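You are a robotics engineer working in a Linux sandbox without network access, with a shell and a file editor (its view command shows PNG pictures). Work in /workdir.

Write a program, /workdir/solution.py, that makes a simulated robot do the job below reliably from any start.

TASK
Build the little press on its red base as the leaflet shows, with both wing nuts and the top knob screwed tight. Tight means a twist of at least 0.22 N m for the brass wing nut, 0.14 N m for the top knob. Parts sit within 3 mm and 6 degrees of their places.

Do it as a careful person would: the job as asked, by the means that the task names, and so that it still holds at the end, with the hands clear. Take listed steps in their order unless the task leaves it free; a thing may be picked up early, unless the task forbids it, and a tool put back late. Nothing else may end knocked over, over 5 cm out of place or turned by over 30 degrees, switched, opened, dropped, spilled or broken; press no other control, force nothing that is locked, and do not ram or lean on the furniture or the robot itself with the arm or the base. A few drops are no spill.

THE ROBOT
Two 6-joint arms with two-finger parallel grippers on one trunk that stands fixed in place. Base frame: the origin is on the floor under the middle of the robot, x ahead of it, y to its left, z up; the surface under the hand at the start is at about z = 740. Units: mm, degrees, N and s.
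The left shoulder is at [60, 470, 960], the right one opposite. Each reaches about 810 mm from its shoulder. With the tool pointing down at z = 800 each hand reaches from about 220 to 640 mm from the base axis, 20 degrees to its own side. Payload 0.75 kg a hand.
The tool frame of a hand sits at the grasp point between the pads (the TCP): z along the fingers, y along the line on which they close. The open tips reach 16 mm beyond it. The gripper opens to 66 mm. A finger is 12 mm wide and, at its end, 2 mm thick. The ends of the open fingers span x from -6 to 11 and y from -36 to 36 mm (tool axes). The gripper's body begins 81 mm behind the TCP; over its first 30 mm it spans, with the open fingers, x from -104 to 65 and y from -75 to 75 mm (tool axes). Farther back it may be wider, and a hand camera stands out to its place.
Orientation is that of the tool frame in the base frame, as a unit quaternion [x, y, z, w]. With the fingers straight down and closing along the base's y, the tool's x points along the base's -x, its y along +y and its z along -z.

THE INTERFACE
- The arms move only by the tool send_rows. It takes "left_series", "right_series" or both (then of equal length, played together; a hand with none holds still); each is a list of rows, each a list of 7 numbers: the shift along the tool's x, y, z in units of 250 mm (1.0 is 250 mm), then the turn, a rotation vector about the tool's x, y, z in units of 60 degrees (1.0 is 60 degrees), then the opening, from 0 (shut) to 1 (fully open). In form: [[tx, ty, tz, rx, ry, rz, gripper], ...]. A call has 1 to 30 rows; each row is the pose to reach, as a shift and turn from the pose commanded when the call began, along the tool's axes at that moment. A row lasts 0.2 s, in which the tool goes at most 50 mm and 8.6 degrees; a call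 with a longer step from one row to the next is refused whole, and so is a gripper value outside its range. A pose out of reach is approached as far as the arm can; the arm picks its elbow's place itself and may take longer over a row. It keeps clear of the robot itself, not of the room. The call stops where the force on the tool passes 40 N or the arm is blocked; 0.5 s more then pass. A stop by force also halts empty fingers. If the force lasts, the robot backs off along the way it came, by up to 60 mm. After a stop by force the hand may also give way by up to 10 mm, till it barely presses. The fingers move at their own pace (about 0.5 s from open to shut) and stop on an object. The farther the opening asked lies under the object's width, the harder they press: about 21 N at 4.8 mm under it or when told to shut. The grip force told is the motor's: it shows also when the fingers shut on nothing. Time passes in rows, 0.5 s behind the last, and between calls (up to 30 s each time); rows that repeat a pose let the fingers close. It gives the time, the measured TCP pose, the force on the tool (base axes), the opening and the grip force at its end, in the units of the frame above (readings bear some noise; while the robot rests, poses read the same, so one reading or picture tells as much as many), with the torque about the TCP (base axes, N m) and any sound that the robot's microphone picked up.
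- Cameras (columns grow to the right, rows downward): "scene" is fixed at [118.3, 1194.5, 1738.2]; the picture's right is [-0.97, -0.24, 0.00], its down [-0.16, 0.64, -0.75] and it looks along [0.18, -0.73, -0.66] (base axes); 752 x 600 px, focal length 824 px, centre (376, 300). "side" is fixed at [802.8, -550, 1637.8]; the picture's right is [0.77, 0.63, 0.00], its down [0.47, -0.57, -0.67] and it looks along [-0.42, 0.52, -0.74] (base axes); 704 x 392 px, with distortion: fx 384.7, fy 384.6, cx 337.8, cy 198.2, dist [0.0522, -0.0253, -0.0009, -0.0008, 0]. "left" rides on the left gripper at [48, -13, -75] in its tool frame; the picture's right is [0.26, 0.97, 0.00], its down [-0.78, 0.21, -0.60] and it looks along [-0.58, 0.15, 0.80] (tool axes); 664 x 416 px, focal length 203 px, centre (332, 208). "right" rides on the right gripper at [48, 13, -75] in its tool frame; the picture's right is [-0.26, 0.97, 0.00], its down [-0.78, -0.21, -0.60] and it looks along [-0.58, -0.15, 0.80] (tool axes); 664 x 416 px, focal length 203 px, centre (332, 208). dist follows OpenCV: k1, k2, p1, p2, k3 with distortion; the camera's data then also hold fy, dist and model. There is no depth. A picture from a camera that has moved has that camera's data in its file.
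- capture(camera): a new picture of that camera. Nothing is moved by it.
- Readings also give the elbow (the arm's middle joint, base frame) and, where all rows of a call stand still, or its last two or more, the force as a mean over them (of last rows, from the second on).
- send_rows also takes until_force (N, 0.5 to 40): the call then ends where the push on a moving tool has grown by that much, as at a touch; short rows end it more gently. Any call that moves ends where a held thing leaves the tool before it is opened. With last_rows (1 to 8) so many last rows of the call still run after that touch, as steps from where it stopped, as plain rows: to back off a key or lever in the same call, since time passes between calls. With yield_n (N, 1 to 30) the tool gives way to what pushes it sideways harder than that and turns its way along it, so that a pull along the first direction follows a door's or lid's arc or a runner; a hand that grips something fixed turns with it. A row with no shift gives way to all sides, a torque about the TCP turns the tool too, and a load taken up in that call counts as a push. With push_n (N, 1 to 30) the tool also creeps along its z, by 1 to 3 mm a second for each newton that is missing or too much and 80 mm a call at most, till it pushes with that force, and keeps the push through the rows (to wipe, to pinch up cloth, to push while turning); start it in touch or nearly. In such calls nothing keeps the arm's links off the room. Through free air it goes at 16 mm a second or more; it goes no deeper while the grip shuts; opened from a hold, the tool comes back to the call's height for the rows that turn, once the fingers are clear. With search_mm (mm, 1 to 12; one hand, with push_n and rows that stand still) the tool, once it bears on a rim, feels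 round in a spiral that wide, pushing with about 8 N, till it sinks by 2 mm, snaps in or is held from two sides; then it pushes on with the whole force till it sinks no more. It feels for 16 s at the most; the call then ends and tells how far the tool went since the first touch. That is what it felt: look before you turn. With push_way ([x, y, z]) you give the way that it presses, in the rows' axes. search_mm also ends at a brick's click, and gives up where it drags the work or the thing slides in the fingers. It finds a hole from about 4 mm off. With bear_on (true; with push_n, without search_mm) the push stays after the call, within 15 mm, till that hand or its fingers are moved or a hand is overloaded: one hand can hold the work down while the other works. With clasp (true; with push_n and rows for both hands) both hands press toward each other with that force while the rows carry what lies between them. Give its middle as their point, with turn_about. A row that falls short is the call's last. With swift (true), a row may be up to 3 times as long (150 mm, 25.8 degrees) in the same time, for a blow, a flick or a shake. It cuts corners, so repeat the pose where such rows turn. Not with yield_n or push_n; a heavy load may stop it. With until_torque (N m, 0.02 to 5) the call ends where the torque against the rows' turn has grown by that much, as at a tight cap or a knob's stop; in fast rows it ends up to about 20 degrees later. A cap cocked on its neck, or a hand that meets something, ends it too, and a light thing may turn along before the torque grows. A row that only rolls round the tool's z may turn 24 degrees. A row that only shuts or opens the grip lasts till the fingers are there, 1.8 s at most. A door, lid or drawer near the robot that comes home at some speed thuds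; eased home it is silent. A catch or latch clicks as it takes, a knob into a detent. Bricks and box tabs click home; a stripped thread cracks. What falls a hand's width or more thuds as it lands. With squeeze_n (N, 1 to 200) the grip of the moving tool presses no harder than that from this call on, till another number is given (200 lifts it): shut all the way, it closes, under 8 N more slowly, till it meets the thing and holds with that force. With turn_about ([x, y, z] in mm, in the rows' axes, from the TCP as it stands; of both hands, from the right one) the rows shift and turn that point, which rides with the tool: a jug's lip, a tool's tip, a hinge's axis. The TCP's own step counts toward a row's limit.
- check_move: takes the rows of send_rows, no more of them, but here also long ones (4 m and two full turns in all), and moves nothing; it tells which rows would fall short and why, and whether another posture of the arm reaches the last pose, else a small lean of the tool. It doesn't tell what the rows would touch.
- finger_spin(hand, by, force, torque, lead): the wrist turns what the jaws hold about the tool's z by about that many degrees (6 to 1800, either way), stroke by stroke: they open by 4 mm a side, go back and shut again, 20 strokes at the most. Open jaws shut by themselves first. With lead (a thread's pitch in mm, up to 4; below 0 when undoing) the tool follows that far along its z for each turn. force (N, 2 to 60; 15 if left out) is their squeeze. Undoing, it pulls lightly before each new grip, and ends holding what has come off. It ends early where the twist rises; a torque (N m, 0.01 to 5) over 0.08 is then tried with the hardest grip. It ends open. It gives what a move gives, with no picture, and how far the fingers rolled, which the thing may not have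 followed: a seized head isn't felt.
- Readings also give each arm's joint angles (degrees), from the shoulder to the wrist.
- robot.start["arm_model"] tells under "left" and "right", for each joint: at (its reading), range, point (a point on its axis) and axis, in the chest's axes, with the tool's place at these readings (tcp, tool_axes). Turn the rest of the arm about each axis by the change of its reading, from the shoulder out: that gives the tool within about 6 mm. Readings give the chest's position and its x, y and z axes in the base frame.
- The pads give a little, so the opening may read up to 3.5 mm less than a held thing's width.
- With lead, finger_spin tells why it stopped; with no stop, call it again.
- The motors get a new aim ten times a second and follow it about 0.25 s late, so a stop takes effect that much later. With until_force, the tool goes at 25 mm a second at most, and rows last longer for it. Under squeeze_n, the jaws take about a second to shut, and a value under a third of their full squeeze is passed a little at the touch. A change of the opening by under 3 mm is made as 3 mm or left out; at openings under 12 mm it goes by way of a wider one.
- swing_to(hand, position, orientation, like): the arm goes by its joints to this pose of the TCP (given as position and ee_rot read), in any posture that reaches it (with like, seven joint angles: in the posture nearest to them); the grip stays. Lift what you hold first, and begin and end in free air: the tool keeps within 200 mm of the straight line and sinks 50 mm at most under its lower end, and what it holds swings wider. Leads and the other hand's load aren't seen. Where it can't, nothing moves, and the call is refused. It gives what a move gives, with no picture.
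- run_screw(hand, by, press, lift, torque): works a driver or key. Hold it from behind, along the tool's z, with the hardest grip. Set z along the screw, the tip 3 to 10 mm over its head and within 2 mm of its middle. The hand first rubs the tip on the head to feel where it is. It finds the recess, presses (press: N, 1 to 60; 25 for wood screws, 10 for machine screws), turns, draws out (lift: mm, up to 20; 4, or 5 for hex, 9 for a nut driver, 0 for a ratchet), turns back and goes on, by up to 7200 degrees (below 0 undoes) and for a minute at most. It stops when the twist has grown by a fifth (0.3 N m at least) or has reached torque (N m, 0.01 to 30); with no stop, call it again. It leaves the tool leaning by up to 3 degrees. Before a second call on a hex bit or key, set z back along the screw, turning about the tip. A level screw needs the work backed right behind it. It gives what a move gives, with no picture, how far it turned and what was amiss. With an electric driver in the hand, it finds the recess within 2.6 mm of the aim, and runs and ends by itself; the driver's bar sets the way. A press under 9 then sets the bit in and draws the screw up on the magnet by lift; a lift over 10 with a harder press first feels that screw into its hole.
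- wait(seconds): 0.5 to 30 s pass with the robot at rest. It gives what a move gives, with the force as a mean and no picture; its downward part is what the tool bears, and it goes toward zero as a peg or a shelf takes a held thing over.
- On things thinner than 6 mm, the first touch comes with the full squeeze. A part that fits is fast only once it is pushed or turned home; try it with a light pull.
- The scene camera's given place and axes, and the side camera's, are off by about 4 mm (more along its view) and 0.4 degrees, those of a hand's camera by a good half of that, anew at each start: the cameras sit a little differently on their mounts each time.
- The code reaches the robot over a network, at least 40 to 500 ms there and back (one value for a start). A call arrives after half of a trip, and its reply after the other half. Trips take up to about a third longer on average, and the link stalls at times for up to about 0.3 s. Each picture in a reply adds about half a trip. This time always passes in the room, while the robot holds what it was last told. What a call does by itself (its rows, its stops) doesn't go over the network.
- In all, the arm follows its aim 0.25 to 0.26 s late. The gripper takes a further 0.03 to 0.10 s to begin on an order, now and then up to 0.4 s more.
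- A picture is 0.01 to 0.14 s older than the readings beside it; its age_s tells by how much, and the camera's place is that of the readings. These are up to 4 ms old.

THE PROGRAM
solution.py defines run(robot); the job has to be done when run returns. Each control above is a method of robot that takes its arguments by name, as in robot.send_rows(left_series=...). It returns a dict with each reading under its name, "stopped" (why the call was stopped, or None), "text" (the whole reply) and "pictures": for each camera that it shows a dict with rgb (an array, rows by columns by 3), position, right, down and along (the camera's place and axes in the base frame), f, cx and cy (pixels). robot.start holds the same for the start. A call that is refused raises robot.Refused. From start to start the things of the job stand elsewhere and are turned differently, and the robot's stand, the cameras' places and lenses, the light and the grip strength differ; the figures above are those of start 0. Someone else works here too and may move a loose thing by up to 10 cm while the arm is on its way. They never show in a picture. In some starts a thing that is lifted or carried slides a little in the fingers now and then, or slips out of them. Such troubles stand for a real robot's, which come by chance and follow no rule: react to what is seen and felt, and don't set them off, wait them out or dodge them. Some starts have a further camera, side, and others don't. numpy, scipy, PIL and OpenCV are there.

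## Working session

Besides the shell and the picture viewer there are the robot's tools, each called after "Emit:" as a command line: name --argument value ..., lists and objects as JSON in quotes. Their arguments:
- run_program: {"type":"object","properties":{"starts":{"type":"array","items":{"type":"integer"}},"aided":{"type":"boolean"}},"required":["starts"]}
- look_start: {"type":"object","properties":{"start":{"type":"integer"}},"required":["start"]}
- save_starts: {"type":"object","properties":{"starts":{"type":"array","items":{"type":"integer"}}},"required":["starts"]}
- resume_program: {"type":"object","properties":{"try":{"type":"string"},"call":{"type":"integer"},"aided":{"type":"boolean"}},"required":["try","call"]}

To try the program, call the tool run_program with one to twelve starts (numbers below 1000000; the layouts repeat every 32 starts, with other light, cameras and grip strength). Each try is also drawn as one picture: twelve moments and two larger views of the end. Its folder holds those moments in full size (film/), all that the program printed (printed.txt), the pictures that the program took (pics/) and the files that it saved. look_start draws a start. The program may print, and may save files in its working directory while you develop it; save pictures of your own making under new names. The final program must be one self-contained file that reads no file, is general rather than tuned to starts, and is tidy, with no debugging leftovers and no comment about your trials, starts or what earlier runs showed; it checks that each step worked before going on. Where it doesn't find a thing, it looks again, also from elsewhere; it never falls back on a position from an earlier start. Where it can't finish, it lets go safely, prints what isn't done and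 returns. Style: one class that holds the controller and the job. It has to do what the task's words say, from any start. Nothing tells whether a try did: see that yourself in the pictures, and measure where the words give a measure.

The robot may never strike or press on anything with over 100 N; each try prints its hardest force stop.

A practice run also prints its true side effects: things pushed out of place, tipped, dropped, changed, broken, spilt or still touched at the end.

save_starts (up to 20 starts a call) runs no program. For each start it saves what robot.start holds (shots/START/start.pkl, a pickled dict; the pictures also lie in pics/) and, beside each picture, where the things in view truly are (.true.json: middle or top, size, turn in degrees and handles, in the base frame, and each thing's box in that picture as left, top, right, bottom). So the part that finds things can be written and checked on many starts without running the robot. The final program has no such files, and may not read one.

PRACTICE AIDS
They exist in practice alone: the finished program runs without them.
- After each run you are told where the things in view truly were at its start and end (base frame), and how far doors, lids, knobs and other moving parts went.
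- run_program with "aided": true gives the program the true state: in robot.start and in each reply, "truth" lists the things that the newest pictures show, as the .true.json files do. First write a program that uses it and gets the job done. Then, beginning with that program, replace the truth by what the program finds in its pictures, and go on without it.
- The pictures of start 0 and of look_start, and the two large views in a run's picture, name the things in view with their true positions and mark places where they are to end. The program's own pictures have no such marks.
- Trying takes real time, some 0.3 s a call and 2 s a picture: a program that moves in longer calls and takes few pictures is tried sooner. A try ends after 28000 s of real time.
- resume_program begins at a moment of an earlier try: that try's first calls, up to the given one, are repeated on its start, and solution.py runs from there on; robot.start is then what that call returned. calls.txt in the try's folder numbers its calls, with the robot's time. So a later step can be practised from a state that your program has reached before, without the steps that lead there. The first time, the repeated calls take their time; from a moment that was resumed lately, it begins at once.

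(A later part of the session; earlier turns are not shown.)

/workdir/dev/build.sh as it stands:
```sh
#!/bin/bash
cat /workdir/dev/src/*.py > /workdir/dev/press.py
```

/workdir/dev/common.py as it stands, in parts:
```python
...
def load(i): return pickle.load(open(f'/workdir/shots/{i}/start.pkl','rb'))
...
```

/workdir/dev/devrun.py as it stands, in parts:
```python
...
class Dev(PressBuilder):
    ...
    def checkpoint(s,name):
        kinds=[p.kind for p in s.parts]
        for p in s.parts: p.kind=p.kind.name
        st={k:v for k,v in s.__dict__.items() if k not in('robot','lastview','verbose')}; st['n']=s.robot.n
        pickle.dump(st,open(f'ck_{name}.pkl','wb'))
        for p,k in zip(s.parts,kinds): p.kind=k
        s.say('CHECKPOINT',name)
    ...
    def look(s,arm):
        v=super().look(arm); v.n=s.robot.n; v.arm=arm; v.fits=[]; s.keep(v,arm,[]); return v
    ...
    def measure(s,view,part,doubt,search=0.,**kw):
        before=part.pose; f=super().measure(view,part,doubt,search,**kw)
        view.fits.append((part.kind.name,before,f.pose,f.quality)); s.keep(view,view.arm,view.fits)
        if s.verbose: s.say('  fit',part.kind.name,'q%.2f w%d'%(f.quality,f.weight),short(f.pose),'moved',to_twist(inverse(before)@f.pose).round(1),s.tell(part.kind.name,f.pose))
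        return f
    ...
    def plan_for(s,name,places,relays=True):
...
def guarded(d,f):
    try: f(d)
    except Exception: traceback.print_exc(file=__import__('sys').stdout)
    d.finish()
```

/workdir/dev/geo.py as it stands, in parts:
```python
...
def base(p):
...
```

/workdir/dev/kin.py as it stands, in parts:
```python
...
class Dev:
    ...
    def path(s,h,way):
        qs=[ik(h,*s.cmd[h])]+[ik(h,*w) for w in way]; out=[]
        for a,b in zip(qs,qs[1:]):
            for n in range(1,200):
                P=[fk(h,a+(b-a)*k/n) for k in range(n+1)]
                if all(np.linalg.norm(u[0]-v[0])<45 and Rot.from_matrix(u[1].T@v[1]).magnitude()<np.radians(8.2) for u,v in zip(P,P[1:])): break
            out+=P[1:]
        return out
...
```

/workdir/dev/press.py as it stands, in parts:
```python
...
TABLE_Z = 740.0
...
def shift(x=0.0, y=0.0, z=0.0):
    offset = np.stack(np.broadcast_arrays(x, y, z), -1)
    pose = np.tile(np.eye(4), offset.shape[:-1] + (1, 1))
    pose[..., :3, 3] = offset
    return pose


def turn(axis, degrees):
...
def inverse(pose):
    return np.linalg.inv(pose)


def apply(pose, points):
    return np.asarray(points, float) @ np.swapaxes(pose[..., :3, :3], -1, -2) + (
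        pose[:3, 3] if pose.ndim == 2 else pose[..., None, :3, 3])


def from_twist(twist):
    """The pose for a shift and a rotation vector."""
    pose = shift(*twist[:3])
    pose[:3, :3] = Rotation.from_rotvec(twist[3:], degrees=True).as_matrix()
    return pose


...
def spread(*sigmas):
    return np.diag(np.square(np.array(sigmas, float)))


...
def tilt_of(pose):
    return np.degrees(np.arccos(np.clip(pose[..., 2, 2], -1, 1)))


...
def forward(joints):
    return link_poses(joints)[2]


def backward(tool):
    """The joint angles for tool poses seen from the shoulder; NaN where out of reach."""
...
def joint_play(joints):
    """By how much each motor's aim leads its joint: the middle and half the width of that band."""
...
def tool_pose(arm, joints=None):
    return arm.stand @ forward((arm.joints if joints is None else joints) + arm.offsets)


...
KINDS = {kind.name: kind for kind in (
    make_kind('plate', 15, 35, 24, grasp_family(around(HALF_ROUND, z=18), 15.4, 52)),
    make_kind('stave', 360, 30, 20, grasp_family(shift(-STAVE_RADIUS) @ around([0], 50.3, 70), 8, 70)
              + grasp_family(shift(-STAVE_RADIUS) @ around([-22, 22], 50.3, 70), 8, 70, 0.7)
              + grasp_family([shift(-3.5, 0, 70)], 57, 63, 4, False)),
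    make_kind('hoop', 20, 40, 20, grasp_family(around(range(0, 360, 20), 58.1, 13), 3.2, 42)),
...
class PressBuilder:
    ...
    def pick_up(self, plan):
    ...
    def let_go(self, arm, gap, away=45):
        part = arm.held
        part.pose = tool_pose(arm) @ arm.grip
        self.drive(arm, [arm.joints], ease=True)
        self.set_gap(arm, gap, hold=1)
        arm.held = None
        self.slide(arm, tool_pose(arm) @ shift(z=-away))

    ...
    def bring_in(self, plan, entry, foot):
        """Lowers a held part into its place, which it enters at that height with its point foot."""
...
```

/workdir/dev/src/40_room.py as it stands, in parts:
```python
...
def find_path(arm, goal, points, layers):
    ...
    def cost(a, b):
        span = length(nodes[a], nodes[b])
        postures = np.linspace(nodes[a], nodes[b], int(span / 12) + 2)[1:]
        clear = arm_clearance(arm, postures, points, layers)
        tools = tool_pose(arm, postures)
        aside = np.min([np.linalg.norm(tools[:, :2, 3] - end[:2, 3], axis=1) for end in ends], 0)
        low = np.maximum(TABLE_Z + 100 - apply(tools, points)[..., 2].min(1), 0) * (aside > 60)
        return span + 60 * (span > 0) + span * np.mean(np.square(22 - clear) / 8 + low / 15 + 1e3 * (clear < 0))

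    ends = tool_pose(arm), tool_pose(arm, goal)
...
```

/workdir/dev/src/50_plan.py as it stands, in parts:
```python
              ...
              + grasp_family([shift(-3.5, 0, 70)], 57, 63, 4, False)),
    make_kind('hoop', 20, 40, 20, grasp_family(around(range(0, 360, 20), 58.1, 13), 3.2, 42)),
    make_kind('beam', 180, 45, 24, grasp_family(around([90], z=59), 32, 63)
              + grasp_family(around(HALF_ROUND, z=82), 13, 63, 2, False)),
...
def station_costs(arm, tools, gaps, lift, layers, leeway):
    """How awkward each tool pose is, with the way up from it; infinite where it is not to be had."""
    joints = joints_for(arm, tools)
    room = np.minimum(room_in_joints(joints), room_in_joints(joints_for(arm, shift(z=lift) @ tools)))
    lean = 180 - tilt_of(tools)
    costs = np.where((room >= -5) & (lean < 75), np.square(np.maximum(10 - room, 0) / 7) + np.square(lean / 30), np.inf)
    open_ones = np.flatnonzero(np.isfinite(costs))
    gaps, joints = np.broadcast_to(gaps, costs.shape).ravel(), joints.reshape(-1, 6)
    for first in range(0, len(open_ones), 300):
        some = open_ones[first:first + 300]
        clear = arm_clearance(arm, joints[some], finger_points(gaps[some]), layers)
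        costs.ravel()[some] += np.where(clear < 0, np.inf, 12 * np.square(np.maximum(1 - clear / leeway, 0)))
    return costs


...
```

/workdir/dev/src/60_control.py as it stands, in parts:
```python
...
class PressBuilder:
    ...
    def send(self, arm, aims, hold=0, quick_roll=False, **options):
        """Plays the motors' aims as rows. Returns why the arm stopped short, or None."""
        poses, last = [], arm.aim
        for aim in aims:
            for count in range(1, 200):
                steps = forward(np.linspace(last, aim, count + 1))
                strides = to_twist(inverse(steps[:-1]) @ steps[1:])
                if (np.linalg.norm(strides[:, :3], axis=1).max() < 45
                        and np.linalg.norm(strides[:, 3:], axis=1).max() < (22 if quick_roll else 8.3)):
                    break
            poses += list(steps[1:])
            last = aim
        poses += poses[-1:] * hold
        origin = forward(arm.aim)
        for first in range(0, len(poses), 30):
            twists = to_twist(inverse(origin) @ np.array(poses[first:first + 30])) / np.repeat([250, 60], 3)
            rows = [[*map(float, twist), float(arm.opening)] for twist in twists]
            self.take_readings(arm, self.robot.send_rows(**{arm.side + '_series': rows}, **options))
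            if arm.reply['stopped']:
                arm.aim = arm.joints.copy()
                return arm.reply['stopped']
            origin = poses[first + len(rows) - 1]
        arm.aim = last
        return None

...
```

Emit:
resume_program --try "007_start0" --call 26 --aided true

```text
start 0: the program ran to its end; ended at 287 s after 175 calls; force stops 0; side effects: none; picture: runs/013_start0/film.png
truly, at the start (base frame, mm): drain plate middle [471.0, 288.0, 753.0], turned -15.0 degrees; stave panel middle [270.0, 28.0, 780.0], turned -128.0 degrees; stave panel middle [517.0, 142.0, 780.0], turned -66.0 degrees; stave panel middle [296.0, 545.0, 780.0], turned 10.0 degrees; stave panel middle [285.0, 105.0, 780.0], turned -111.0 degrees; stave panel middle [258.0, 379.0, 780.0], turned 150.0 degrees; press hoop middle [361.0, -326.0, 748.0], turned -128.0 degrees; press beam middle [602.0, -274.0, 797.0], turned -86.0 degrees; hand wheel middle [476.0, -106.0, 746.0], turned 157.0 degrees; brass wing nut middle [377.0, -133.0, 749.0], turned 135.0 degrees; brass wing nut middle [549.0, 5.0, 749.0], turned -129.0 degrees; top knob middle [515.0, -244.0, 751.0], turned 50.0 degrees
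truly, at the end (base frame, mm): drain plate middle [411.0, 49.0, 767.0], turned 0.0 degrees; stave panel middle [461.0, 51.0, 794.0], turned 1.0 degrees; stave panel middle [425.0, 95.0, 794.0], turned 72.0 degrees; stave panel middle [416.0, 31.0, 787.0], turned -72.0 degrees; stave panel middle [372.0, 79.0, 794.0], turned 144.0 degrees; stave panel middle [369.0, 22.0, 794.0], turned -146.0 degrees; press hoop middle [377.0, -67.0, 762.0], turned 45.0 degrees; press beam middle [602.0, -274.0, 797.0], turned -86.0 degrees; hand wheel middle [476.0, -106.0, 746.0], turned 157.0 degrees; brass wing nut middle [375.0, -142.0, 749.0], turned 149.0 degrees; brass wing nut middle [549.0, 5.0, 749.0], turned -129.0 degrees; top knob middle [515.0, -244.0, 751.0], turned 50.0 degrees; leaflet middle [762.0, 95.0, 873.0], turned -96.0 degrees
.1 772.5 yaw -144.2 tilt 0.4] moved [ 0.1 -0.4 -0.4 -0.5 -0.1  0. ] true [372  23 812] y-144 t1 z[771 853]
176 249s   base q0.49 w251 [-0.6  0.2 -0.4  0.  -0.1  0. ]
177 250s   settle (0.4 0.4 2.0|4) [-0.4 -0.3  0.1] elbow 55
185 256s   lower (-0.4 1.3 12.1|3) (-0.7 1.1 9.3|3) (0.2 -0.2 5.4|3) (-0.2 -1.2 4.9|4) (0.2 -0.0 1.7|3) (0.2 -0.4 1.2|8) (0.4 -0.6 1.2|7) (0.4 -0.7 1.2|10) [-0.1 -0.  -0.1]
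187 258s   gap 17 -> 17.0 force 0.1
189 259s   fit stave q0.44 w116 [368.6 26.1 755.6 yaw -144.1 tilt 0.3] moved [ 0.2 -1.1  0.9  0.3 -0.1 -0.2] true [372  22 794] y-144 t0 z[754 834]
189 259s CHECKPOINT stave5
189 259s PLAN hoop right cost 0.0 final True lean 0 0 [361.0 -326.0 740.0 yaw -128.0 tilt 0.0] -> [410.1 55.2 833.0 yaw 0.0 tilt 0.0]
192 272s   fit hoop q0.51 w194 [361.9 -322.0 738.4 yaw -128.0 tilt 0.6] moved [-3.7 -1.7 -1.6 -0.6 -0.2  0. ] true [ 361 -326  748] y-128 t0 z[740 756]
194 274s   fit hoop q0.52 w123 [362.5 -322.5 739.1 yaw -128.6 tilt 0.7] moved [ 0.   0.7  0.7 -0.1  0.  -0.6] true [ 361 -326  748] y-128 t0 z[740 756]
197 277s   settle S(-0.2 1.8 9.2) (-0.2 0.7 3.2|3) (0.0 0.6 1.7|5) [0.3 0.1 0.1] elbow 117
198 278s   gap 0 -> 3.3 force 21.2
200 279s   fit hoop q0.63 w103 [361.6 -323.7 758.2 yaw -128.6 tilt 0.6] moved [ 0.5 -0.6  0.7  0.4  0.4 -0. ] true [ 359 -326  766] y-130 t1 z[757 775]
200 279s CHECKPOINT hoopheld
   STOPPED 201 stopped in row 30 (right hand): the held thing left the tool; the commanded pose is now the measured one
   SOUND 201 ['heard: thud']
Traceback (most recent call last):
  File "/workdir/dev/devrun.py", line 112, in guarded
    try: f(d)
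         ~^^^
  File "solution.py", line 14, in job
    d.bring_in(plan,8,(0,0,0)); d.let_go(plan.arm,14); plan.part.placed=True; plan.part.pose=d.base@shift(z=71)
    ~~~~~~~~~~^^^^^^^^^^^^^^^^
  File "/workdir/dev/press.py", line 1069, in bring_in
    self.travel(arm, shift(z=plan.part.kind.lift) @ plan.target @ inverse(arm.grip))
    ~~~~~~~~~~~^^^^^^^^^^^^^^^^^^^^^^^^^^^^^^^^^^^^^^^^^^^^^^^^^^^^^^^^^^^^^^^^^^^^^
  File "/workdir/dev/press.py", line 890, in travel
    self.go_round(arm, joints_for(arm, tool), height_map(self.bodies(*without)))
    ~~~~~~~~~~~~~^^^^^^^^^^^^^^^^^^^^^^^^^^^^^^^^^^^^^^^^^^^^^^^^^^^^^^^^^^^^^^^
  File "/workdir/dev/press.py", line 906, in go_round
    raise Setback('stopped on the way: ' + arm.reply['stopped'])
press.Setback: stopped on the way: stopped in row 30 (right hand): the held thing left the tool; the commanded pose is now the measured one
```

```bash
cd /workdir; cut -c1-330 runs/013_start0/printed.txt | grep -v "base q" | head -90
```

```text
26 0s PLAN plate left cost 0.0 final True lean 0 0 [471.0 288.0 740.0 yaw -15.0 tilt 0.0] -> [410.1 55.2 754.0 yaw 0.0 tilt 0.0]
28 77s   fit plate q0.53 w1076 [472.4 293.5 740.8 yaw -14.9 tilt 0.2] moved [-0.   5.7  0.8  0.1 -0.2  0.1] true [471 288 753] y-15 t0 z[740 767]
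30 78s   fit plate q0.52 w1034 [472.4 293.3 740.7 yaw -14.6 tilt 0.2] moved [ 0.  -0.2 -0.1  0.1  0.1  0.2] true [471 288 753] y-15 t0 z[740 767]
33 81s   settle S(-0.0 -1.1 8.2) (0.4 0.2 2.5|4) (-0.3 0.4 0.1|4) [-0.2 -0.2  0.1] elbow 93
34 82s   gap 0 -> 15.2 force 21.0
36 83s   fit plate q0.48 w855 [470.4 294.9 756.3 yaw -14.9 tilt 0.5] moved [ 0.3 -0.4 -0.2  0.1 -0.2 -0. ] true [469 289 769] y-15 t1 z[755 783]
38 88s   fit plate q0.50 w850 [409.9 53.0 792.1 yaw 0.2 tilt 0.3] moved [-0.1  0.1  0.4  0.1  0.2 -0. ] true [411  48 805] y0 t0 z[791 819]
40 90s   fit plate q0.50 w850 [409.3 55.6 771.1 yaw -0.2 tilt 0.0] moved [-0.  0.  0.  0.  0. -0.] true [410  50 784] y0 t0 z[770 798]
44 93s   settle (-0.6 0.6 0.2|3) (-0.6 0.6 -0.0|3) (1.1 0.2 -2.6|2) (-0.0 -0.2 -2.7|-0) [ 0.1  0.2 -0.4] elbow 59
50 98s   lower (-0.4 -0.2 9.0|2) (-0.2 -0.3 6.3|4) (-0.1 -0.1 3.7|3) (-0.1 -0.4 1.6|2) (0.4 -0.9 1.1|6) (0.9 -0.9 0.7|9) [0.1 0.3 0.2]
52 100s   gap 30 -> 30.0 force 0.0
54 101s   fit plate q0.58 w1062 [410.3 54.9 754.5 yaw -0.2 tilt 0.4] moved [-0.4  0.5  0.4  0.2 -0.  -0. ] true [411  49 767] y0 t0 z[754 781]
54 101s CHECKPOINT plate
54 101s PLAN stave left cost 2.7 final True lean 29 29 [296.0 545.0 740.0 yaw 10.0 tilt 0.0] -> [425.6 7.7 754.0 yaw -72.0 tilt 0.0]
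56 107s   fit stave q0.48 w104 [300.3 550.4 740.2 yaw 10.3 tilt 0.1] moved [ 5.2  4.5  0.2 -0.1 -0.   0.3] true [296 545 780] y10 t0 z[740 820]
58 109s   fit stave q0.45 w84 [300.8 550.5 740.3 yaw 10.1 tilt 0.3] moved [ 0.5  0.   0.1 -0.1 -0.1 -0.2] true [296 545 780] y10 t0 z[740 820]
61 111s   settle S(-0.0 1.3 7.5) (0.4 -0.3 3.4|6) (0.0 -0.2 0.6|4) [ 0.2 -0.3  0.1] elbow 147
62 112s   gap 0 -> 8.1 force 20.8
64 114s   fit stave q0.48 w74 [298.0 549.8 757.9 yaw 10.4 tilt 0.7] moved [-0.6 -0.1 -0.9  0.3  0.2  0.3] true [294 544 798] y11 t1 z[758 838]
66 120s   fit stave q0.65 w71 [428.7 6.1 786.7 yaw -71.9 tilt 0.8] moved [-0.5  0.5  0.4  0.6  0.2  0.3] true [428   2 827] y-71 t1 z[786 867]
68 121s   fit stave q0.61 w71 [424.2 9.1 772.2 yaw -72.0 tilt 0.3] moved [-0.  -0.1  0.4  0.  -0.1  0. ] true [425   5 812] y-71 t1 z[771 852]
69 122s   settle (0.0 -0.5 0.9|4) [0.1 0.2 0.1] elbow 70
76 128s   lower (-0.2 0.2 12.0|4) (-0.7 1.3 7.6|4) (1.1 -0.2 5.7|2) (0.7 -0.4 3.9|3) (-0.3 0.1 0.9|4) (-0.3 0.3 0.8|7) (-0.2 -0.5 0.7|9) [0.2 0.4 0.2]
78 130s   gap 17 -> 17.0 force 0.0
80 131s   fit stave q0.67 w81 [425.2 8.0 755.1 yaw -70.2 tilt 0.4] moved [-1.2  0.1  0.8 -0.1 -0.   1.9] true [425   5 794] y-71 t0 z[754 834]
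80 131s CHECKPOINT stave1
80 131s PLAN stave left cost 0.0 final True lean 0 0 [270.0 28.0 740.0 yaw -128.0 tilt 0.0] -> [460.1 55.2 754.0 yaw 0.0 tilt 0.0]
82 136s   fit stave q0.47 w113 [267.2 31.9 740.9 yaw -127.6 tilt 0.2] moved [-1.4 -4.6  0.9  0.2 -0.   0.4] true [270  28 780] y-128 t0 z[740 820]
84 138s   fit stave q0.45 w129 [266.9 32.3 741.2 yaw -127.1 tilt 0.5] moved [-0.1 -0.5  0.3  0.2 -0.2  0.4] true [270  28 780] y-128 t0 z[740 820]
88 141s   settle S(0.9 0.3 7.8) (1.1 0.1 2.5|4) (-1.5 -0.4 -0.7|2) (-0.5 0.3 -1.0|2) [ 0.1  0.1 -0.1] elbow 81
89 143s   gap 0 -> 8.1 force 20.9
91 144s   fit stave q0.45 w99 [267.6 31.5 759.2 yaw -127.5 tilt 1.2] moved [-0.1  0.6 -0.6  0.3  0.2  0. ] true [270  27 798] y-128 t0 z[758 839]
93 150s   fit stave q0.44 w110 [461.8 56.5 780.2 yaw 0.3 tilt 0.3] moved [ 0.2 -1.  -0.  -0.8 -0.1 -0. ] true [459  54 818] y0 t1 z[778 859]
95 152s   fit stave q0.47 w112 [461.0 54.8 771.1 yaw -0.1 tilt 0.2] moved [-0.   0.3 -0.6 -0.3  0.   0. ] true [459  52 810] y0 t0 z[770 850]
95 152s   settle  [ 0.2 -0.   0.1] elbow 35
103 158s   lower (-0.9 0.3 13.5|3) (-0.0 -0.7 12.8|4) (-0.0 -0.1 9.8|4) (-0.7 -0.3 6.0|4) (-0.6 -0.8 5.1|4) (-0.8 -0.9 2.6|5) (-0.7 -0.8 1.2|6) (1.3 -1.0 1.1|11) [ 0.4  0.7 -0.3]
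105 160s   gap 17 -> 17.0 force 0.1
107 161s   fit stave q0.42 w128 [462.0 53.5 756.2 yaw 0.4 tilt 1.4] moved [-0.1 -0.   1.4 -0.  -0.7  0.1] true [458  51 794] y0 t0 z[754 834]
107 161s CHECKPOINT stave2
107 161s PLAN stave left cost 0.2 final True lean 10 10 [517.0 142.0 740.0 yaw -66.0 tilt 0.0] -> [425.6 102.8 754.0 yaw 72.0 tilt 0.0]
110 170s   fit stave q0.64 w58 [519.0 146.2 740.8 yaw -65.8 tilt 0.1] moved [-3.   3.5  0.8 -0.1 -0.   0.2] true [517 142 780] y-66 t0 z[740 820]
112 171s   fit stave q0.59 w67 [519.1 146.0 740.8 yaw -66.1 tilt 0.3] moved [ 0.2  0.  -0.  -0.1 -0.2 -0.3] true [517 142 780] y-66 t0 z[740 820]
115 174s   settle S(-1.7 -1.4 7.0) (0.6 -0.1 2.3|4) (0.1 0.5 0.6|4) [-0.4  0.5  0.1] elbow 60
116 175s   gap 0 -> 8.1 force 21.0
118 176s   fit stave q0.43 w39 [518.1 146.3 759.4 yaw -66.4 tilt 1.5] moved [ 0.1 -1.6 -0.5 -0.8 -0.1  0. ] true [518 143 799] y-66 t1 z[758 839]
120 183s   fit stave q0.45 w40 [422.9 102.5 783.6 yaw 71.8 tilt 0.1] moved [ 0.   1.1  0.1 -0.1 -0.   0. ] true [423  96 824] y72 t2 z[783 865]
122 185s   fit stave q0.47 w41 [425.1 102.3 771.5 yaw 71.9 tilt 0.5] moved [-0.  -0.   0.1 -0.1 -0.   0. ] true [425  96 811] y72 t1 z[771 852]
123 186s   settle (-0.1 -0.1 1.4|4) [0.1 0.4 0. ] elbow 50
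130 191s   lower (-0.1 -0.1 13.4|4) (0.0 -0.2 9.7|4) (-0.7 0.7 6.8|4) (-0.7 0.4 5.7|4) (-0.2 0.7 1.4|4) (0.1 0.6 1.2|6) (0.5 0.2 1.1|9) [ 0.1  0.5 -0.1]
132 193s   gap 17 -> 17.0 force 0.0
134 194s   fit stave q0.58 w52 [425.8 102.8 754.2 yaw 73.0 tilt 0.8] moved [-0.1 -0.1  0.   0.  -0.3  0.9] true [425  95 794] y72 t0 z[754 834]
134 194s CHECKPOINT stave3
134 194s PLAN stave left cost 0.0 final True lean 0 0 [285.0 105.0 740.0 yaw -111.0 tilt 0.0] -> [369.7 84.6 754.0 yaw 144.0 tilt 0.0]
136 201s   fit stave q0.54 w86 [286.1 108.2 740.5 yaw -112.1 tilt 0.4] moved [-3.4 -0.1  0.5  0.1 -0.4 -1.1] true [285 105 780] y-111 t0 z[740 820]
138 202s   fit stave q0.45 w97 [286.6 108.1 740.5 yaw -111.6 tilt 0.5] moved [-0.1  0.5 -0.  -0.1 -0.1  0.5] true [285 105 780] y-111 t0 z[740 820]
141 204s   settle S(-0.5 0.1 6.7) (0.6 0.4 2.8|5) (0.8 0.4 1.3|5) [ 0.4 -0.1 -0.1] elbow 99
142 206s   gap 0 -> 8.1 force 20.7
144 207s   fit stave q0.40 w60 [286.0 107.8 759.6 yaw -111.8 tilt 1.3] moved [ 0.6 -0.5 -0.7 -0.2 -0.5 -0. ] true [286 104 800] y-111 t1 z[760 840]
147 216s   fit stave q0.44 w61 [372.6 84.6 784.3 yaw 143.8 tilt 0.4] moved [-0.2  0.5 -0.   0.2  0.2  0. ] true [374  80 824] y144 t1 z[784 865]
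149 218s   fit stave q0.43 w64 [369.1 85.6 769.3 yaw 144.3 tilt 0.4] moved [-0.   0.3  0.1  0.1  0.   0. ] true [371  81 809] y145 t1 z[769 849]
150 219s   settle (-0.6 -0.1 0.6|4) [ 0.   0.1 -0.1] elbow 76
158 225s   lower (-0.3 -0.8 13.1|3) (-0.5 -0.2 11.2|4) (-0.4 -0.4 7.7|3) (0.1 -0.3 6.3|4) (-0.0 -1.0 4.2|5) (0.1 -0.8 2.2|4) (-0.2 -0.9 0.4|6) (0.0 -1.0 0.4|9) [ 0.1  0.7 -0.1]
160 227s   gap 17 -> 17.0 force 0.0
162 228s   fit stave q0.53 w73 [370.5 83.6 754.5 yaw 143.9 tilt 0.8] moved [-0.3 -0.5  0.5  0.2  0.3 -0.3] true [372  79 794] y144 t0 z[754 834]
162 228s CHECKPOINT stave4
162 228s PLAN stave left cost 0.0 final True lean 0 0 [258.0 379.0 740.0 yaw 150.0 tilt 0.0] -> [369.7 25.9 754.0 yaw -144.0 tilt 0.0]
164 235s   fit stave q0.49 w110 [258.1 387.2 742.3 yaw 148.8 tilt 0.4] moved [ 4.  -7.2  2.3  0.1 -0.4 -1.2] true [258 379 780] y150 t0 z[740 820]
166 236s   fit stave q0.44 w132 [258.1 387.4 741.9 yaw 149.1 tilt 0.6] moved [ 0.1 -0.2 -0.4  0.2 -0.1  0.3] true [258 379 780] y150 t0 z[740 820]
169 238s   settle S(-0.3 0.5 6.7) (1.2 0.7 2.7|5) (-0.8 0.5 0.3|4) [ 0.1 -0.4 -0.3] elbow 146
170 240s   gap 0 -> 8.1 force 20.7
172 241s   fit stave q0.44 w98 [256.4 386.8 757.9 yaw 149.1 tilt 1.7] moved [-0.1  1.4 -1.3  1.   0.1  0. ] true [257 379 797] y149 t0 z[757 837]
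174 247s   fit stave q0.45 w98 [368.8 26.9 784.0 yaw -144.3 tilt 0.2] moved [ 0.4 -0.4 -0.1 -0.3 -0.2  0. ] true [372  23 823] y-144 t2 z[782 864]
176 249s   fit stave q0.43 w100 [369.2 27.1 772.5 yaw -144.2 tilt 0.4] moved [ 0.1 -0.4 -0.4 -0.5 -0.1  0. ] true [372  23 812] y-144 t1 z[771 853]
177 250s   settle (0.4 0.4 2.0|4) [-0.4 -0.3  0.1] elbow 55
185 256s   lower (-0.4 1.3 12.1|3) (-0.7 1.1 9.3|3) (0.2 -0.2 5.4|3) (-0.2 -1.2 4.9|4) (0.2 -0.0 1.7|3) (0.2 -0.4 1.2|8) (0.4 -0.6 1.2|7) (0.4 -0.7 1.2|10) [-0.1 -0.  -0.1]
187 258s   gap 17 -> 17.0 force 0.1
189 259s   fit stave q0.44 w116 [368.6 26.1 755.6 yaw -144.1 tilt 0.3] moved [ 0.2 -1.1  0.9  0.3 -0.1 -0.2] true [372  22 794] y-144 t0 z[754 834]
189 259s CHECKPOINT stave5
189 259s PLAN hoop right cost 0.0 final True lean 0 0 [361.0 -326.0 740.0 yaw -128.0 tilt 0.0] -> [410.1 55.2 833.0 yaw 0.0 tilt 0.0]
192 272s   fit hoop q0.51 w194 [361.9 -322.0 738.4 yaw -128.0 tilt 0.6] moved [-3.7 -1.7 -1.6 -0.6 -0.2  0. ] true [ 361 -326  748] y-128 t0 z[740 756]
194 274s   fit hoop q0.52 w123 [362.5 -322.5 739.1 yaw -128.6 tilt 0.7] moved [ 0.   0.7  0.7 -0.1  0.  -0.6] true [ 361 -326  748] y-128 t0 z[740 756]
197 277s   settle S(-0.2 1.8 9.2) (-0.2 0.7 3.2|3) (0.0 0.6 1.7|5) [0.3 0.1 0.1] elbow 117
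198 278s   gap 0 -> 3.3 force 21.2
200 279s   fit hoop q0.63 w103 [361.6 -323.7 758.2 yaw -128.6 tilt 0.6] moved [ 0.5 -0.6  0.7  0.4  0.4 -0. ] true [ 359 -326  766] y-130 t1 z[757 775]
200 279s CHECKPOINT hoopheld
   STOPPED 201 stopped in row 30 (right hand): the held thing left the tool; the commanded pose is now the measured one
   SOUND 201 ['heard: thud']
Traceback (most recent call last):
  File "/workdir/dev/devrun.py", line 112, in guarded
    try: f(d)
```

View /workdir/runs/013_start0/film.png

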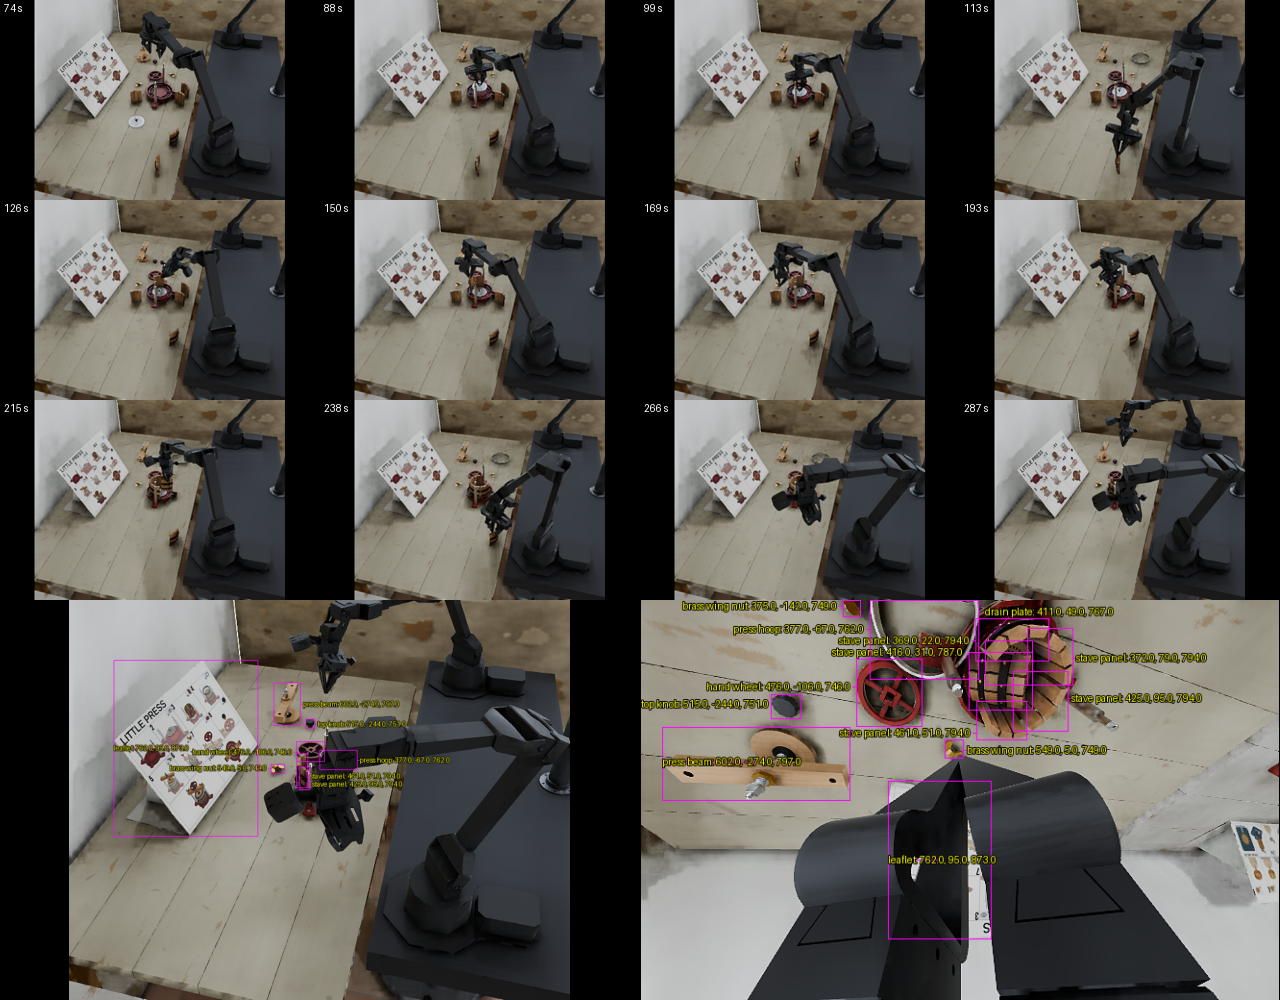

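```bash
cd /workdir/dev; cat > t23.py <<'E'
from dbg import *
st=pickle.load(open('../runs/013_start0/ck_hoopheld.pkl','rb')); arm=st['arms'][1]; base=st['base']
C=pickle.load(open('../runs/013_start0/calls.pkl','rb')); n,name,kw,r=C[-1]
print(r['text'][:900])
for k,row in enumerate(kw['right_series']):
    aim=backward(forward(arm.aim)@from_twist(np.array(row[:6])*np.repeat([250,60],3))); q=aim-joint_play(aim)[0]
    H=tool_pose(arm,q)@arm.grip; P=apply(inverse(base)@H,KINDS['hoop'].shape.points)
    d=np.hypot(P[:,0],P[:,1]+88); print(k+1,q.round(0),(inverse(base)@H)[:3,3].round(0),'tilt %.0f'%tilt_of(H),'to post %.0f at z %.0f'%(d.min(),P[d<d.min()+3,2].min()))
E
python t23.py
```

```text
time_s: 286.8
left_position: [245.2, 567.3, 1077.4]
left_ee_rot: [-0.243, 0.97, 0.0, -0.006]
left_contact_force: [1.3, 1.4, 2.0]
left_ft_torque: [-0.05, 0.19, 0.01]
left_finger_gap: 17.0
left_grasp_force: 0.0
left_joint angles: [-27.4, -27.9, 0.0, 113.3, -0.2, 95.2, 0.6]
left_elbow: [-18.0, 430.0, 1252.9]
right_position: [420.3, -49.5, 1003.7]
right_ee_rot: [-0.256, 0.961, 0.047, 0.094]
right_contact_force: [-8.2, -10.5, -5.4]
right_ft_torque: [0.34, -0.18, 0.03]
right_finger_gap: 0.0
right_grasp_force: 16.5
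right_joint angles: [50.0, 33.0, 0.0, 53.3, -1.8, 81.9, 20.2]
right_elbow: [197.0, -307.0, 1178.9]
right joints allow a turn about the tool's z of: [150.0, -190.0]
chest position: [0.2, 0.1, 959.9]
chest axes: [[1.0, 0.0, 0.0], [0.0, 1.0, 0.0], [0.0, 0.0, 1.0]]
heard: thud
stopped in row 30 (right hand): the held thing left the tool; the commanded pose is now the measured one
1 [  35.   20.  114.   -2.   44. -149.] [ -26. -362.   51.] tilt 4 to post 216 at z 53
2 [  35.   17.  110.   -1.   46. -149.] [  -9. -349.   81.] tilt 8 to post 202 at z 85
3 [  35.   14.  107.   -1.   49. -149.] [   6. -337.  115.] tilt 12 to post 190 at z 119
4 [  35.   11.  104.   -1.   51. -149.] [  19. -328.  150.] tilt 15 to post 182 at z 155
5 [  35.    9.  101.   -1.   54. -149.] [  29. -320.  187.] tilt 19 to post 175 at z 192
6 [  35.    6.   97.   -1.   56. -149.] [  36. -314.  225.] tilt 23 to post 171 at z 230
7 [  34.    3.   94.   -0.   58. -149.] [  40. -311.  265.] tilt 27 to post 168 at z 270
8 [  34.    0.   91.   -0.   61. -149.] [  40. -309.  305.] tilt 30 to post 167 at z 311
9 [  34.   -3.   88.   -0.   63. -149.] [  38. -310.  345.] tilt 34 to post 168 at z 352
10 [  34.   -6.   84.    0.   65. -150.] [  32. -312.  386.] tilt 38 to post 170 at z 393
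11 [  35.   -4.   83.    0.   66. -141.] [  27. -303.  376.] tilt 37 to post 160 at z 384
12 [  36.   -1.   81.   -0.   67. -132.] [  21. -292.  366.] tilt 35 to post 148 at z 376
13 [  37.    1.   80.   -0.   68. -123.] [  15. -280.  357.] tilt 34 to post 136 at z 368
14 [  38.    3.   78.   -0.   69. -114.] [   9. -267.  349.] tilt 33 to post 123 at z 360
15 [  39.    5.   76.   -0.   70. -105.] [   3. -254.  341.] tilt 31 to post 110 at z 353
16 [ 39.   7.  75.  -0.  70. -97.] [  -3. -240.  333.] tilt 30 to post 96 at z 346
17 [ 40.   9.  73.  -1.  71. -88.] [  -8. -225.  326.] tilt 29 to post 81 at z 341
18 [ 41.  11.  72.  -1.  72. -79.] [ -13. -210.  319.] tilt 27 to post 67 at z 335
19 [ 42.  13.  70.  -1.  73. -70.] [ -18. -194.  313.] tilt 26 to post 52 at z 329
20 [ 43.  15.  68.  -1.  74. -61.] [ -22. -178.  306.] tilt 24 to post 37 at z 324
21 [ 43.  17.  67.  -1.  75. -52.] [ -25. -162.  300.] tilt 23 to post 22 at z 319
22 [ 44.  19.  65.  -1.  76. -44.] [ -27. -145.  294.] tilt 22 to post 8 at z 313
23 [ 45.  21.  63.  -1.  76. -35.] [ -28. -129.  287.] tilt 20 to post 1 at z 306
24 [ 46.  23.  62.  -1.  77. -26.] [ -29. -114.  280.] tilt 19 to post 10 at z 309
25 [ 47.  25.  60.  -1.  78. -17.] [-28. -98. 273.] tilt 17 to post 20 at z 296
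26 [48. 27. 59. -2. 79. -8.] [-27. -84. 265.] tilt 16 to post 25 at z 277
27 [48. 29. 57. -2. 80.  1.] [-26. -70. 257.] tilt 15 to post 24 at z 255
28 [49. 31. 55. -2. 81.  9.] [-23. -57. 248.] tilt 13 to post 18 at z 243
29 [50. 33. 54. -2. 82. 18.] [-21. -45. 239.] tilt 12 to post 9 at z 233
30 [51. 35. 52. -2. 82. 27.] [-18. -34. 229.] tilt 11 to post 0 at z 223
```

```bash
cd /workdir/dev; python - <<'E'
p='src/40_room.py'; s=open(p).read()
s=s.replace("""        return span + 60 * (span > 0) + span * np.mean(np.square(22 - clear) / 8 + low / 15 + 1e3 * (clear < 0))
""","""        awkward = np.square(22 - clear) / 8 + low / 15 + 1e3 * (clear < 0)
        if arm.held:
            awkward += np.square(np.maximum(min(map(tilt_of, ends)) - tilt_of(tools), 0) / 12)
            awkward += np.maximum(tools[:, 2, 3] - TABLE_Z - 220, 0) / 60
        return span + 60 * (span > 0) + span * awkward.mean()
""")
open(p,'w').write(s)
p='src/50_plan.py'; s=open(p).read()
s=s.replace("""    costs = np.where((room >= -5) & (lean < 75), np.square(np.maximum(10 - room, 0) / 7) + np.square(lean / 30), np.inf)
""","""    costs = np.square(np.maximum(10 - room, 0) / 7) + np.square(lean / 30) + np.square(joints[..., 5] / 170)
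    costs = np.where((room >= -5) & (lean < 75), costs, np.inf)
""")
s=s.replace("58.1, 13), 3.2, 42)","58.1, 10), 3.2, 42)")
open(p,'w').write(s)
p='src/60_control.py'; s=open(p).read()
s=s.replace("""                if (np.linalg.norm(strides[:, :3], axis=1).max() < 45
                        and np.linalg.norm(strides[:, 3:], axis=1).max() < (22 if quick_roll else 8.3)):
""","""                if (np.linalg.norm(strides[:, :3], axis=1).max() < (28 if arm.held else 45)
                        and np.linalg.norm(strides[:, 3:], axis=1).max() < (22 if quick_roll else 8.3)):
""")
open(p,'w').write(s)
E
./build.sh; cat > ../solution.py <<'E'
import sys; sys.path.insert(0,'/workdir/dev')
from devrun import *
def job(d):
    d.verbose=2
    plan=d.plan_for('hoop',[d.base@shift(z=94)]); plan.target=shift(z=-5)@plan.target; d.pick_up(plan); d.checkpoint('hoopheld')
    d.bring_in(plan,5,(0,0,0)); d.let_go(plan.arm,14); plan.part.placed=True; plan.part.pose=d.base@shift(z=71)
    d.measure(d.look(plan.arm),plan.part,spread(2,2,4,3,3,.1)); d.checkpoint('hoop')
    plan=d.plan_for('beam',[d.base@shift(z=74)@turn(Z,90)]); d.pick_up(plan); d.checkpoint('beamheld')
    d.bring_in(plan,31,(0,0,50)); d.let_go(plan.arm,50,70); plan.part.placed=True
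    d.measure(d.look(plan.arm),plan.part,spread(2,2,4,1,1,1)); d.checkpoint('beam')
def run(robot): guarded(Dev(robot,'013_start0/ck_stave5'),job)
E
sed -i "s/'beam', 180, 45,/'beam', 180, 55,/" src/50_plan.py; ./build.sh
```

```text
(no output)
```

Emit:
resume_program --try "013_start0" --call 189 --aided true

```text
start 0: the program ran to its end; ended at 335 s after 73 calls; force stops 0; side effects: none; picture: runs/014_start0/film.png
truly, at the start (base frame, mm): drain plate middle [471.0, 288.0, 753.0], turned -15.0 degrees; stave panel middle [270.0, 28.0, 780.0], turned -128.0 degrees; stave panel middle [517.0, 142.0, 780.0], turned -66.0 degrees; stave panel middle [296.0, 545.0, 780.0], turned 10.0 degrees; stave panel middle [285.0, 105.0, 780.0], turned -111.0 degrees; stave panel middle [258.0, 379.0, 780.0], turned 150.0 degrees; press hoop middle [361.0, -326.0, 748.0], turned -128.0 degrees; press beam middle [602.0, -274.0, 797.0], turned -86.0 degrees; hand wheel middle [476.0, -106.0, 746.0], turned 157.0 degrees; brass wing nut middle [377.0, -133.0, 749.0], turned 135.0 degrees; brass wing nut middle [549.0, 5.0, 749.0], turned -129.0 degrees; top knob middle [515.0, -244.0, 751.0], turned 50.0 degrees
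truly, at the end (base frame, mm): drain plate middle [411.0, 49.0, 767.0], turned 0.0 degrees; stave panel middle [457.0, 50.0, 794.0], turned 0.0 degrees; stave panel middle [425.0, 95.0, 794.0], turned 72.0 degrees; stave panel middle [425.0, 5.0, 794.0], turned -71.0 degrees; stave panel middle [372.0, 79.0, 794.0], turned 144.0 degrees; stave panel middle [367.0, 322.0, 749.0], turned -110.0 degrees; press hoop middle [409.0, 50.0, 820.0], turned -41.0 degrees; press beam middle [411.0, 51.0, 871.0], turned -90.0 degrees; hand wheel middle [476.0, -106.0, 746.0], turned 157.0 degrees; brass wing nut middle [377.0, -133.0, 749.0], turned 135.0 degrees; brass wing nut middle [549.0, 5.0, 749.0], turned -129.0 degrees; top knob middle [515.0, -244.0, 751.0], turned 50.0 degrees; leaflet middle [762.0, 95.0, 873.0], turned -96.0 degrees
ue [408  48 840] y-41 t7 z[824 856]
204 278s   base q0.39 w182 [-0.5 -1.4 -0.2  0.  -0.   0. ]
205 280s   settle (0.3 -0.4 0.3|4) [0.4 0.2 0.2] elbow 40
213 286s   lower (-0.1 -0.0 5.6|2) (0.2 0.3 5.0|2) (0.3 -0.1 1.8|-0) (0.2 -0.2 1.5|3) (-0.2 0.9 -0.2|4) (0.0 0.9 -2.1|5) (-0.3 0.5 -4.6|4) (-0.1 0.1 -6.9|4) [0.  0.2 0. ]
215 288s   gap 14 -> 13.3 force 0.0
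217 289s   fit hoop q0.39 w103 [410.5 55.0 809.1 yaw -0.0 tilt 2.6] moved [ 0.4 -0.2 -1.9 -2.3  1.2  0. ] true [409  49 820] y-41 t0 z[812 828]
217 289s CHECKPOINT hoop
217 289s PLAN beam right cost 1.9 final True lean 21 21 [602.0 -274.0 740.0 yaw -86.0 tilt 0.0] -> [410.1 55.2 814.0 yaw -90.0 tilt 0.0]
219 293s   fit beam q0.47 w345 [603.8 -268.2 741.5 yaw -86.5 tilt 0.2] moved [-5.7  2.2  1.5  0.2  0.1 -0.5] true [ 602 -274  797] y-86 t0 z[740 855]
221 295s   fit beam q0.37 w261 [603.2 -268.7 741.8 yaw -86.5 tilt 0.1] moved [ 0.5 -0.6  0.3 -0.2 -0.   0.1] true [ 602 -274  797] y-86 t0 z[740 855]
230 302s   settle S(0.8 1.5 8.9) (2.4 0.5 6.0|3) (1.6 0.3 2.7|4) (1.4 -0.2 1.9|3) (-1.0 -0.7 -1.0|2) (-1.7 0.5 -2.1|3) S(-0.5 -2.0 3.3) (0.9 -0.5 3.2|4) (0.1 0.3 0.3|2) [-0.7 -0.2  0.1] elbow 53
231 304s   gap 0 -> 31.8 force 21.0
233 305s   fit beam q0.38 w204 [600.8 -270.5 754.7 yaw -86.4 tilt 0.7] moved [ 0.2 -0.  -0.  -0.  -0.4 -0. ] true [ 600 -275  810] y-86 t0 z[752 868]
233 305s CHECKPOINT beamheld
235 310s   fit beam q0.51 w197 [405.3 54.3 862.0 yaw -90.0 tilt 1.4] moved [-0.1  0.3  0.1  0.3 -0.1 -0.1] true [407  50 920] y-90 t1 z[860 980]
235 310s   base q0.42 w21 [-0.2  0.5  0.3 -0.   0.  -0. ]
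237 312s   fit beam q0.52 w195 [411.8 55.9 854.1 yaw -90.2 tilt 0.1] moved [-0.2 -0.1 -0.2 -0.2  0.   0. ] true [413  50 912] y-90 t0 z[854 970]
237 312s   base q0.62 w17 [-0.1  0.2  0.1 -0.   0.  -0. ]
238 313s   settle (0.6 0.2 -0.7|-2) [ 0.4 -0.4  0.2] elbow 36
251 323s   lower (-0.3 -0.5 33.7|-2) (0.4 -0.0 31.6|-3) (0.4 -0.1 30.4|-2) (-0.1 -0.5 27.4|-2) (0.5 0.1 27.6|-2) (0.4 -0.3 23.8|-1) (-0.7 -0.2 19.9|-2) (-0.3 0.3 20.2|-2) (-0.9 1.1 20.1|-2) (-0.4 0.6 16.7|-2) (-0.7 -0.3 12.9|-3) (-0.1 -0.1 13.2|-3) (0.4 0.4 13.1|-1) [-0.4 -0.1  0.3]
252 327s   wiggle sank 3.8
258 332s   lower (-0.4 -0.3 9.6|-4) (0.5 0.2 5.7|-2) (0.5 0.3 5.6|-3) (0.3 -0.0 4.1|-1) (0.4 0.3 3.7|-1) (0.4 0.6 2.2|-0) [-0.6  0.6  0.1]
260 334s   gap 50 -> 49.6 force 0.0
262 335s   fit beam q0.54 w237 [409.8 55.6 814.1 yaw -90.1 tilt 0.2] moved [ 0.9 -1.2 -2.1 -0.5 -0.8  0. ] true [411  51 871] y-90 t0 z[814 929]
262 335s CHECKPOINT beam
```

```bash
cd /workdir; cut -c1-300 runs/014_start0/printed.txt | head -14; sed -n 165,195p runs/014_start0/calls.txt | cut -c1-200; sed -n 170,180p runs/013_start0/calls.txt | cut -c1-200; ls runs/014_start0
```

```text
189 0s PLAN hoop right cost 2.4 final True lean 0 0 [361.0 -326.0 740.0 yaw -128.0 tilt 0.0] -> [410.1 55.2 834.0 yaw -40.0 tilt 0.0]
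192 264s   fit hoop q0.71 w220 [362.2 -322.0 742.5 yaw -128.0 tilt 0.1] moved [-3.9 -1.5  2.5  0.1  0.1 -0. ] true [ 361 -326  748] y-128 t0 z[740 756]
194 265s   fit hoop q0.67 w189 [361.7 -322.4 742.1 yaw -128.5 tilt 0.3] moved [ 0.6 -0.2 -0.4  0.1  0.1 -0.4] true [ 361 -326  748] y-128 t0 z[740 756]
197 268s   settle S(0.1 0.3 9.2) (0.1 0.1 3.6|5) (-0.5 -0.2 0.9|5) [0.1 0.3 0.1] elbow 126
198 269s   gap 0 -> 2.6 force 21.2
200 270s   fit hoop q0.60 w146 [358.2 -324.4 757.5 yaw -128.3 tilt 0.2] moved [ 1.2 -0.2 -1.8  0.2  0.3 -0. ] true [ 357 -327  765] y-129 t1 z[756 774]
200 270s CHECKPOINT hoopheld
202 277s   fit hoop q0.06 w142 [410.4 53.5 871.2 yaw -40.0 tilt 0.4] moved [-0.3  0.1  0.3  0.  -0.3  0. ] true [408  47 858] y-41 t16 z[832 884]
202 277s   base q0.40 w190 [-0.2 -1.1 -0.2  0.  -0.  -0. ]
204 278s   fit hoop q0.13 w148 [409.5 51.9 842.8 yaw -40.2 tilt 0.9] moved [ 0.8 -0.2 -1.4 -0.6 -0.5 -0. ] true [408  48 840] y-41 t7 z[824 856]
204 278s   base q0.39 w182 [-0.5 -1.4 -0.2  0.  -0.   0. ]
205 280s   settle (0.3 -0.4 0.3|4) [0.4 0.2 0.2] elbow 40
213 286s   lower (-0.1 -0.0 5.6|2) (0.2 0.3 5.0|2) (0.3 -0.1 1.8|-0) (0.2 -0.2 1.5|3) (-0.2 0.9 -0.2|4) (0.0 0.9 -2.1|5) (-0.3 0.5 -4.6|4) (-0.1 0.1 -6.9|4) [0.  0.2 0. ]
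215 288s   gap 14 -> 13.3 force 0.0
165 236.0 s send_rows
166 236.1 s capture
167 237.0 s send_rows
168 237.8 s send_rows
169 238.6 s send_rows
170 239.9 s send_rows
171 240.7 s send_rows
172 240.8 s capture
173 244.1 s send_rows
174 244.2 s capture
175 245.6 s send_rows
176 245.7 s capture
177 246.9 s send_rows
178 247.7 s send_rows
179 248.4 s send_rows
180 249.2 s send_rows
181 250.0 s send_rows
182 250.8 s send_rows
183 251.5 s send_rows
184 252.3 s send_rows
185 253.1 s send_rows
186 253.9 s send_rows
187 255.4 s send_rows
188 256.4 s send_rows
189 256.5 s capture
190 260.7 s send_rows
191 263.8 s send_rows
192 263.9 s capture
193 265.1 s send_rows
194 265.2 s capture
195 266.1 s send_rows
170 239.8 s send_rows
171 240.6 s send_rows
172 240.7 s capture
173 247.2 s send_rows
174 247.2 s capture
175 248.7 s send_rows
176 248.7 s capture
177 250.0 s send_rows
178 250.7 s send_rows
179 251.5 s send_rows
180 252.3 s send_rows
calls.pkl
calls.txt
ck_beam.pkl
ck_beamheld.pkl
ck_hoop.pkl
ck_hoopheld.pkl
film
film.png
pics
printed.txt
solution.py
views
```

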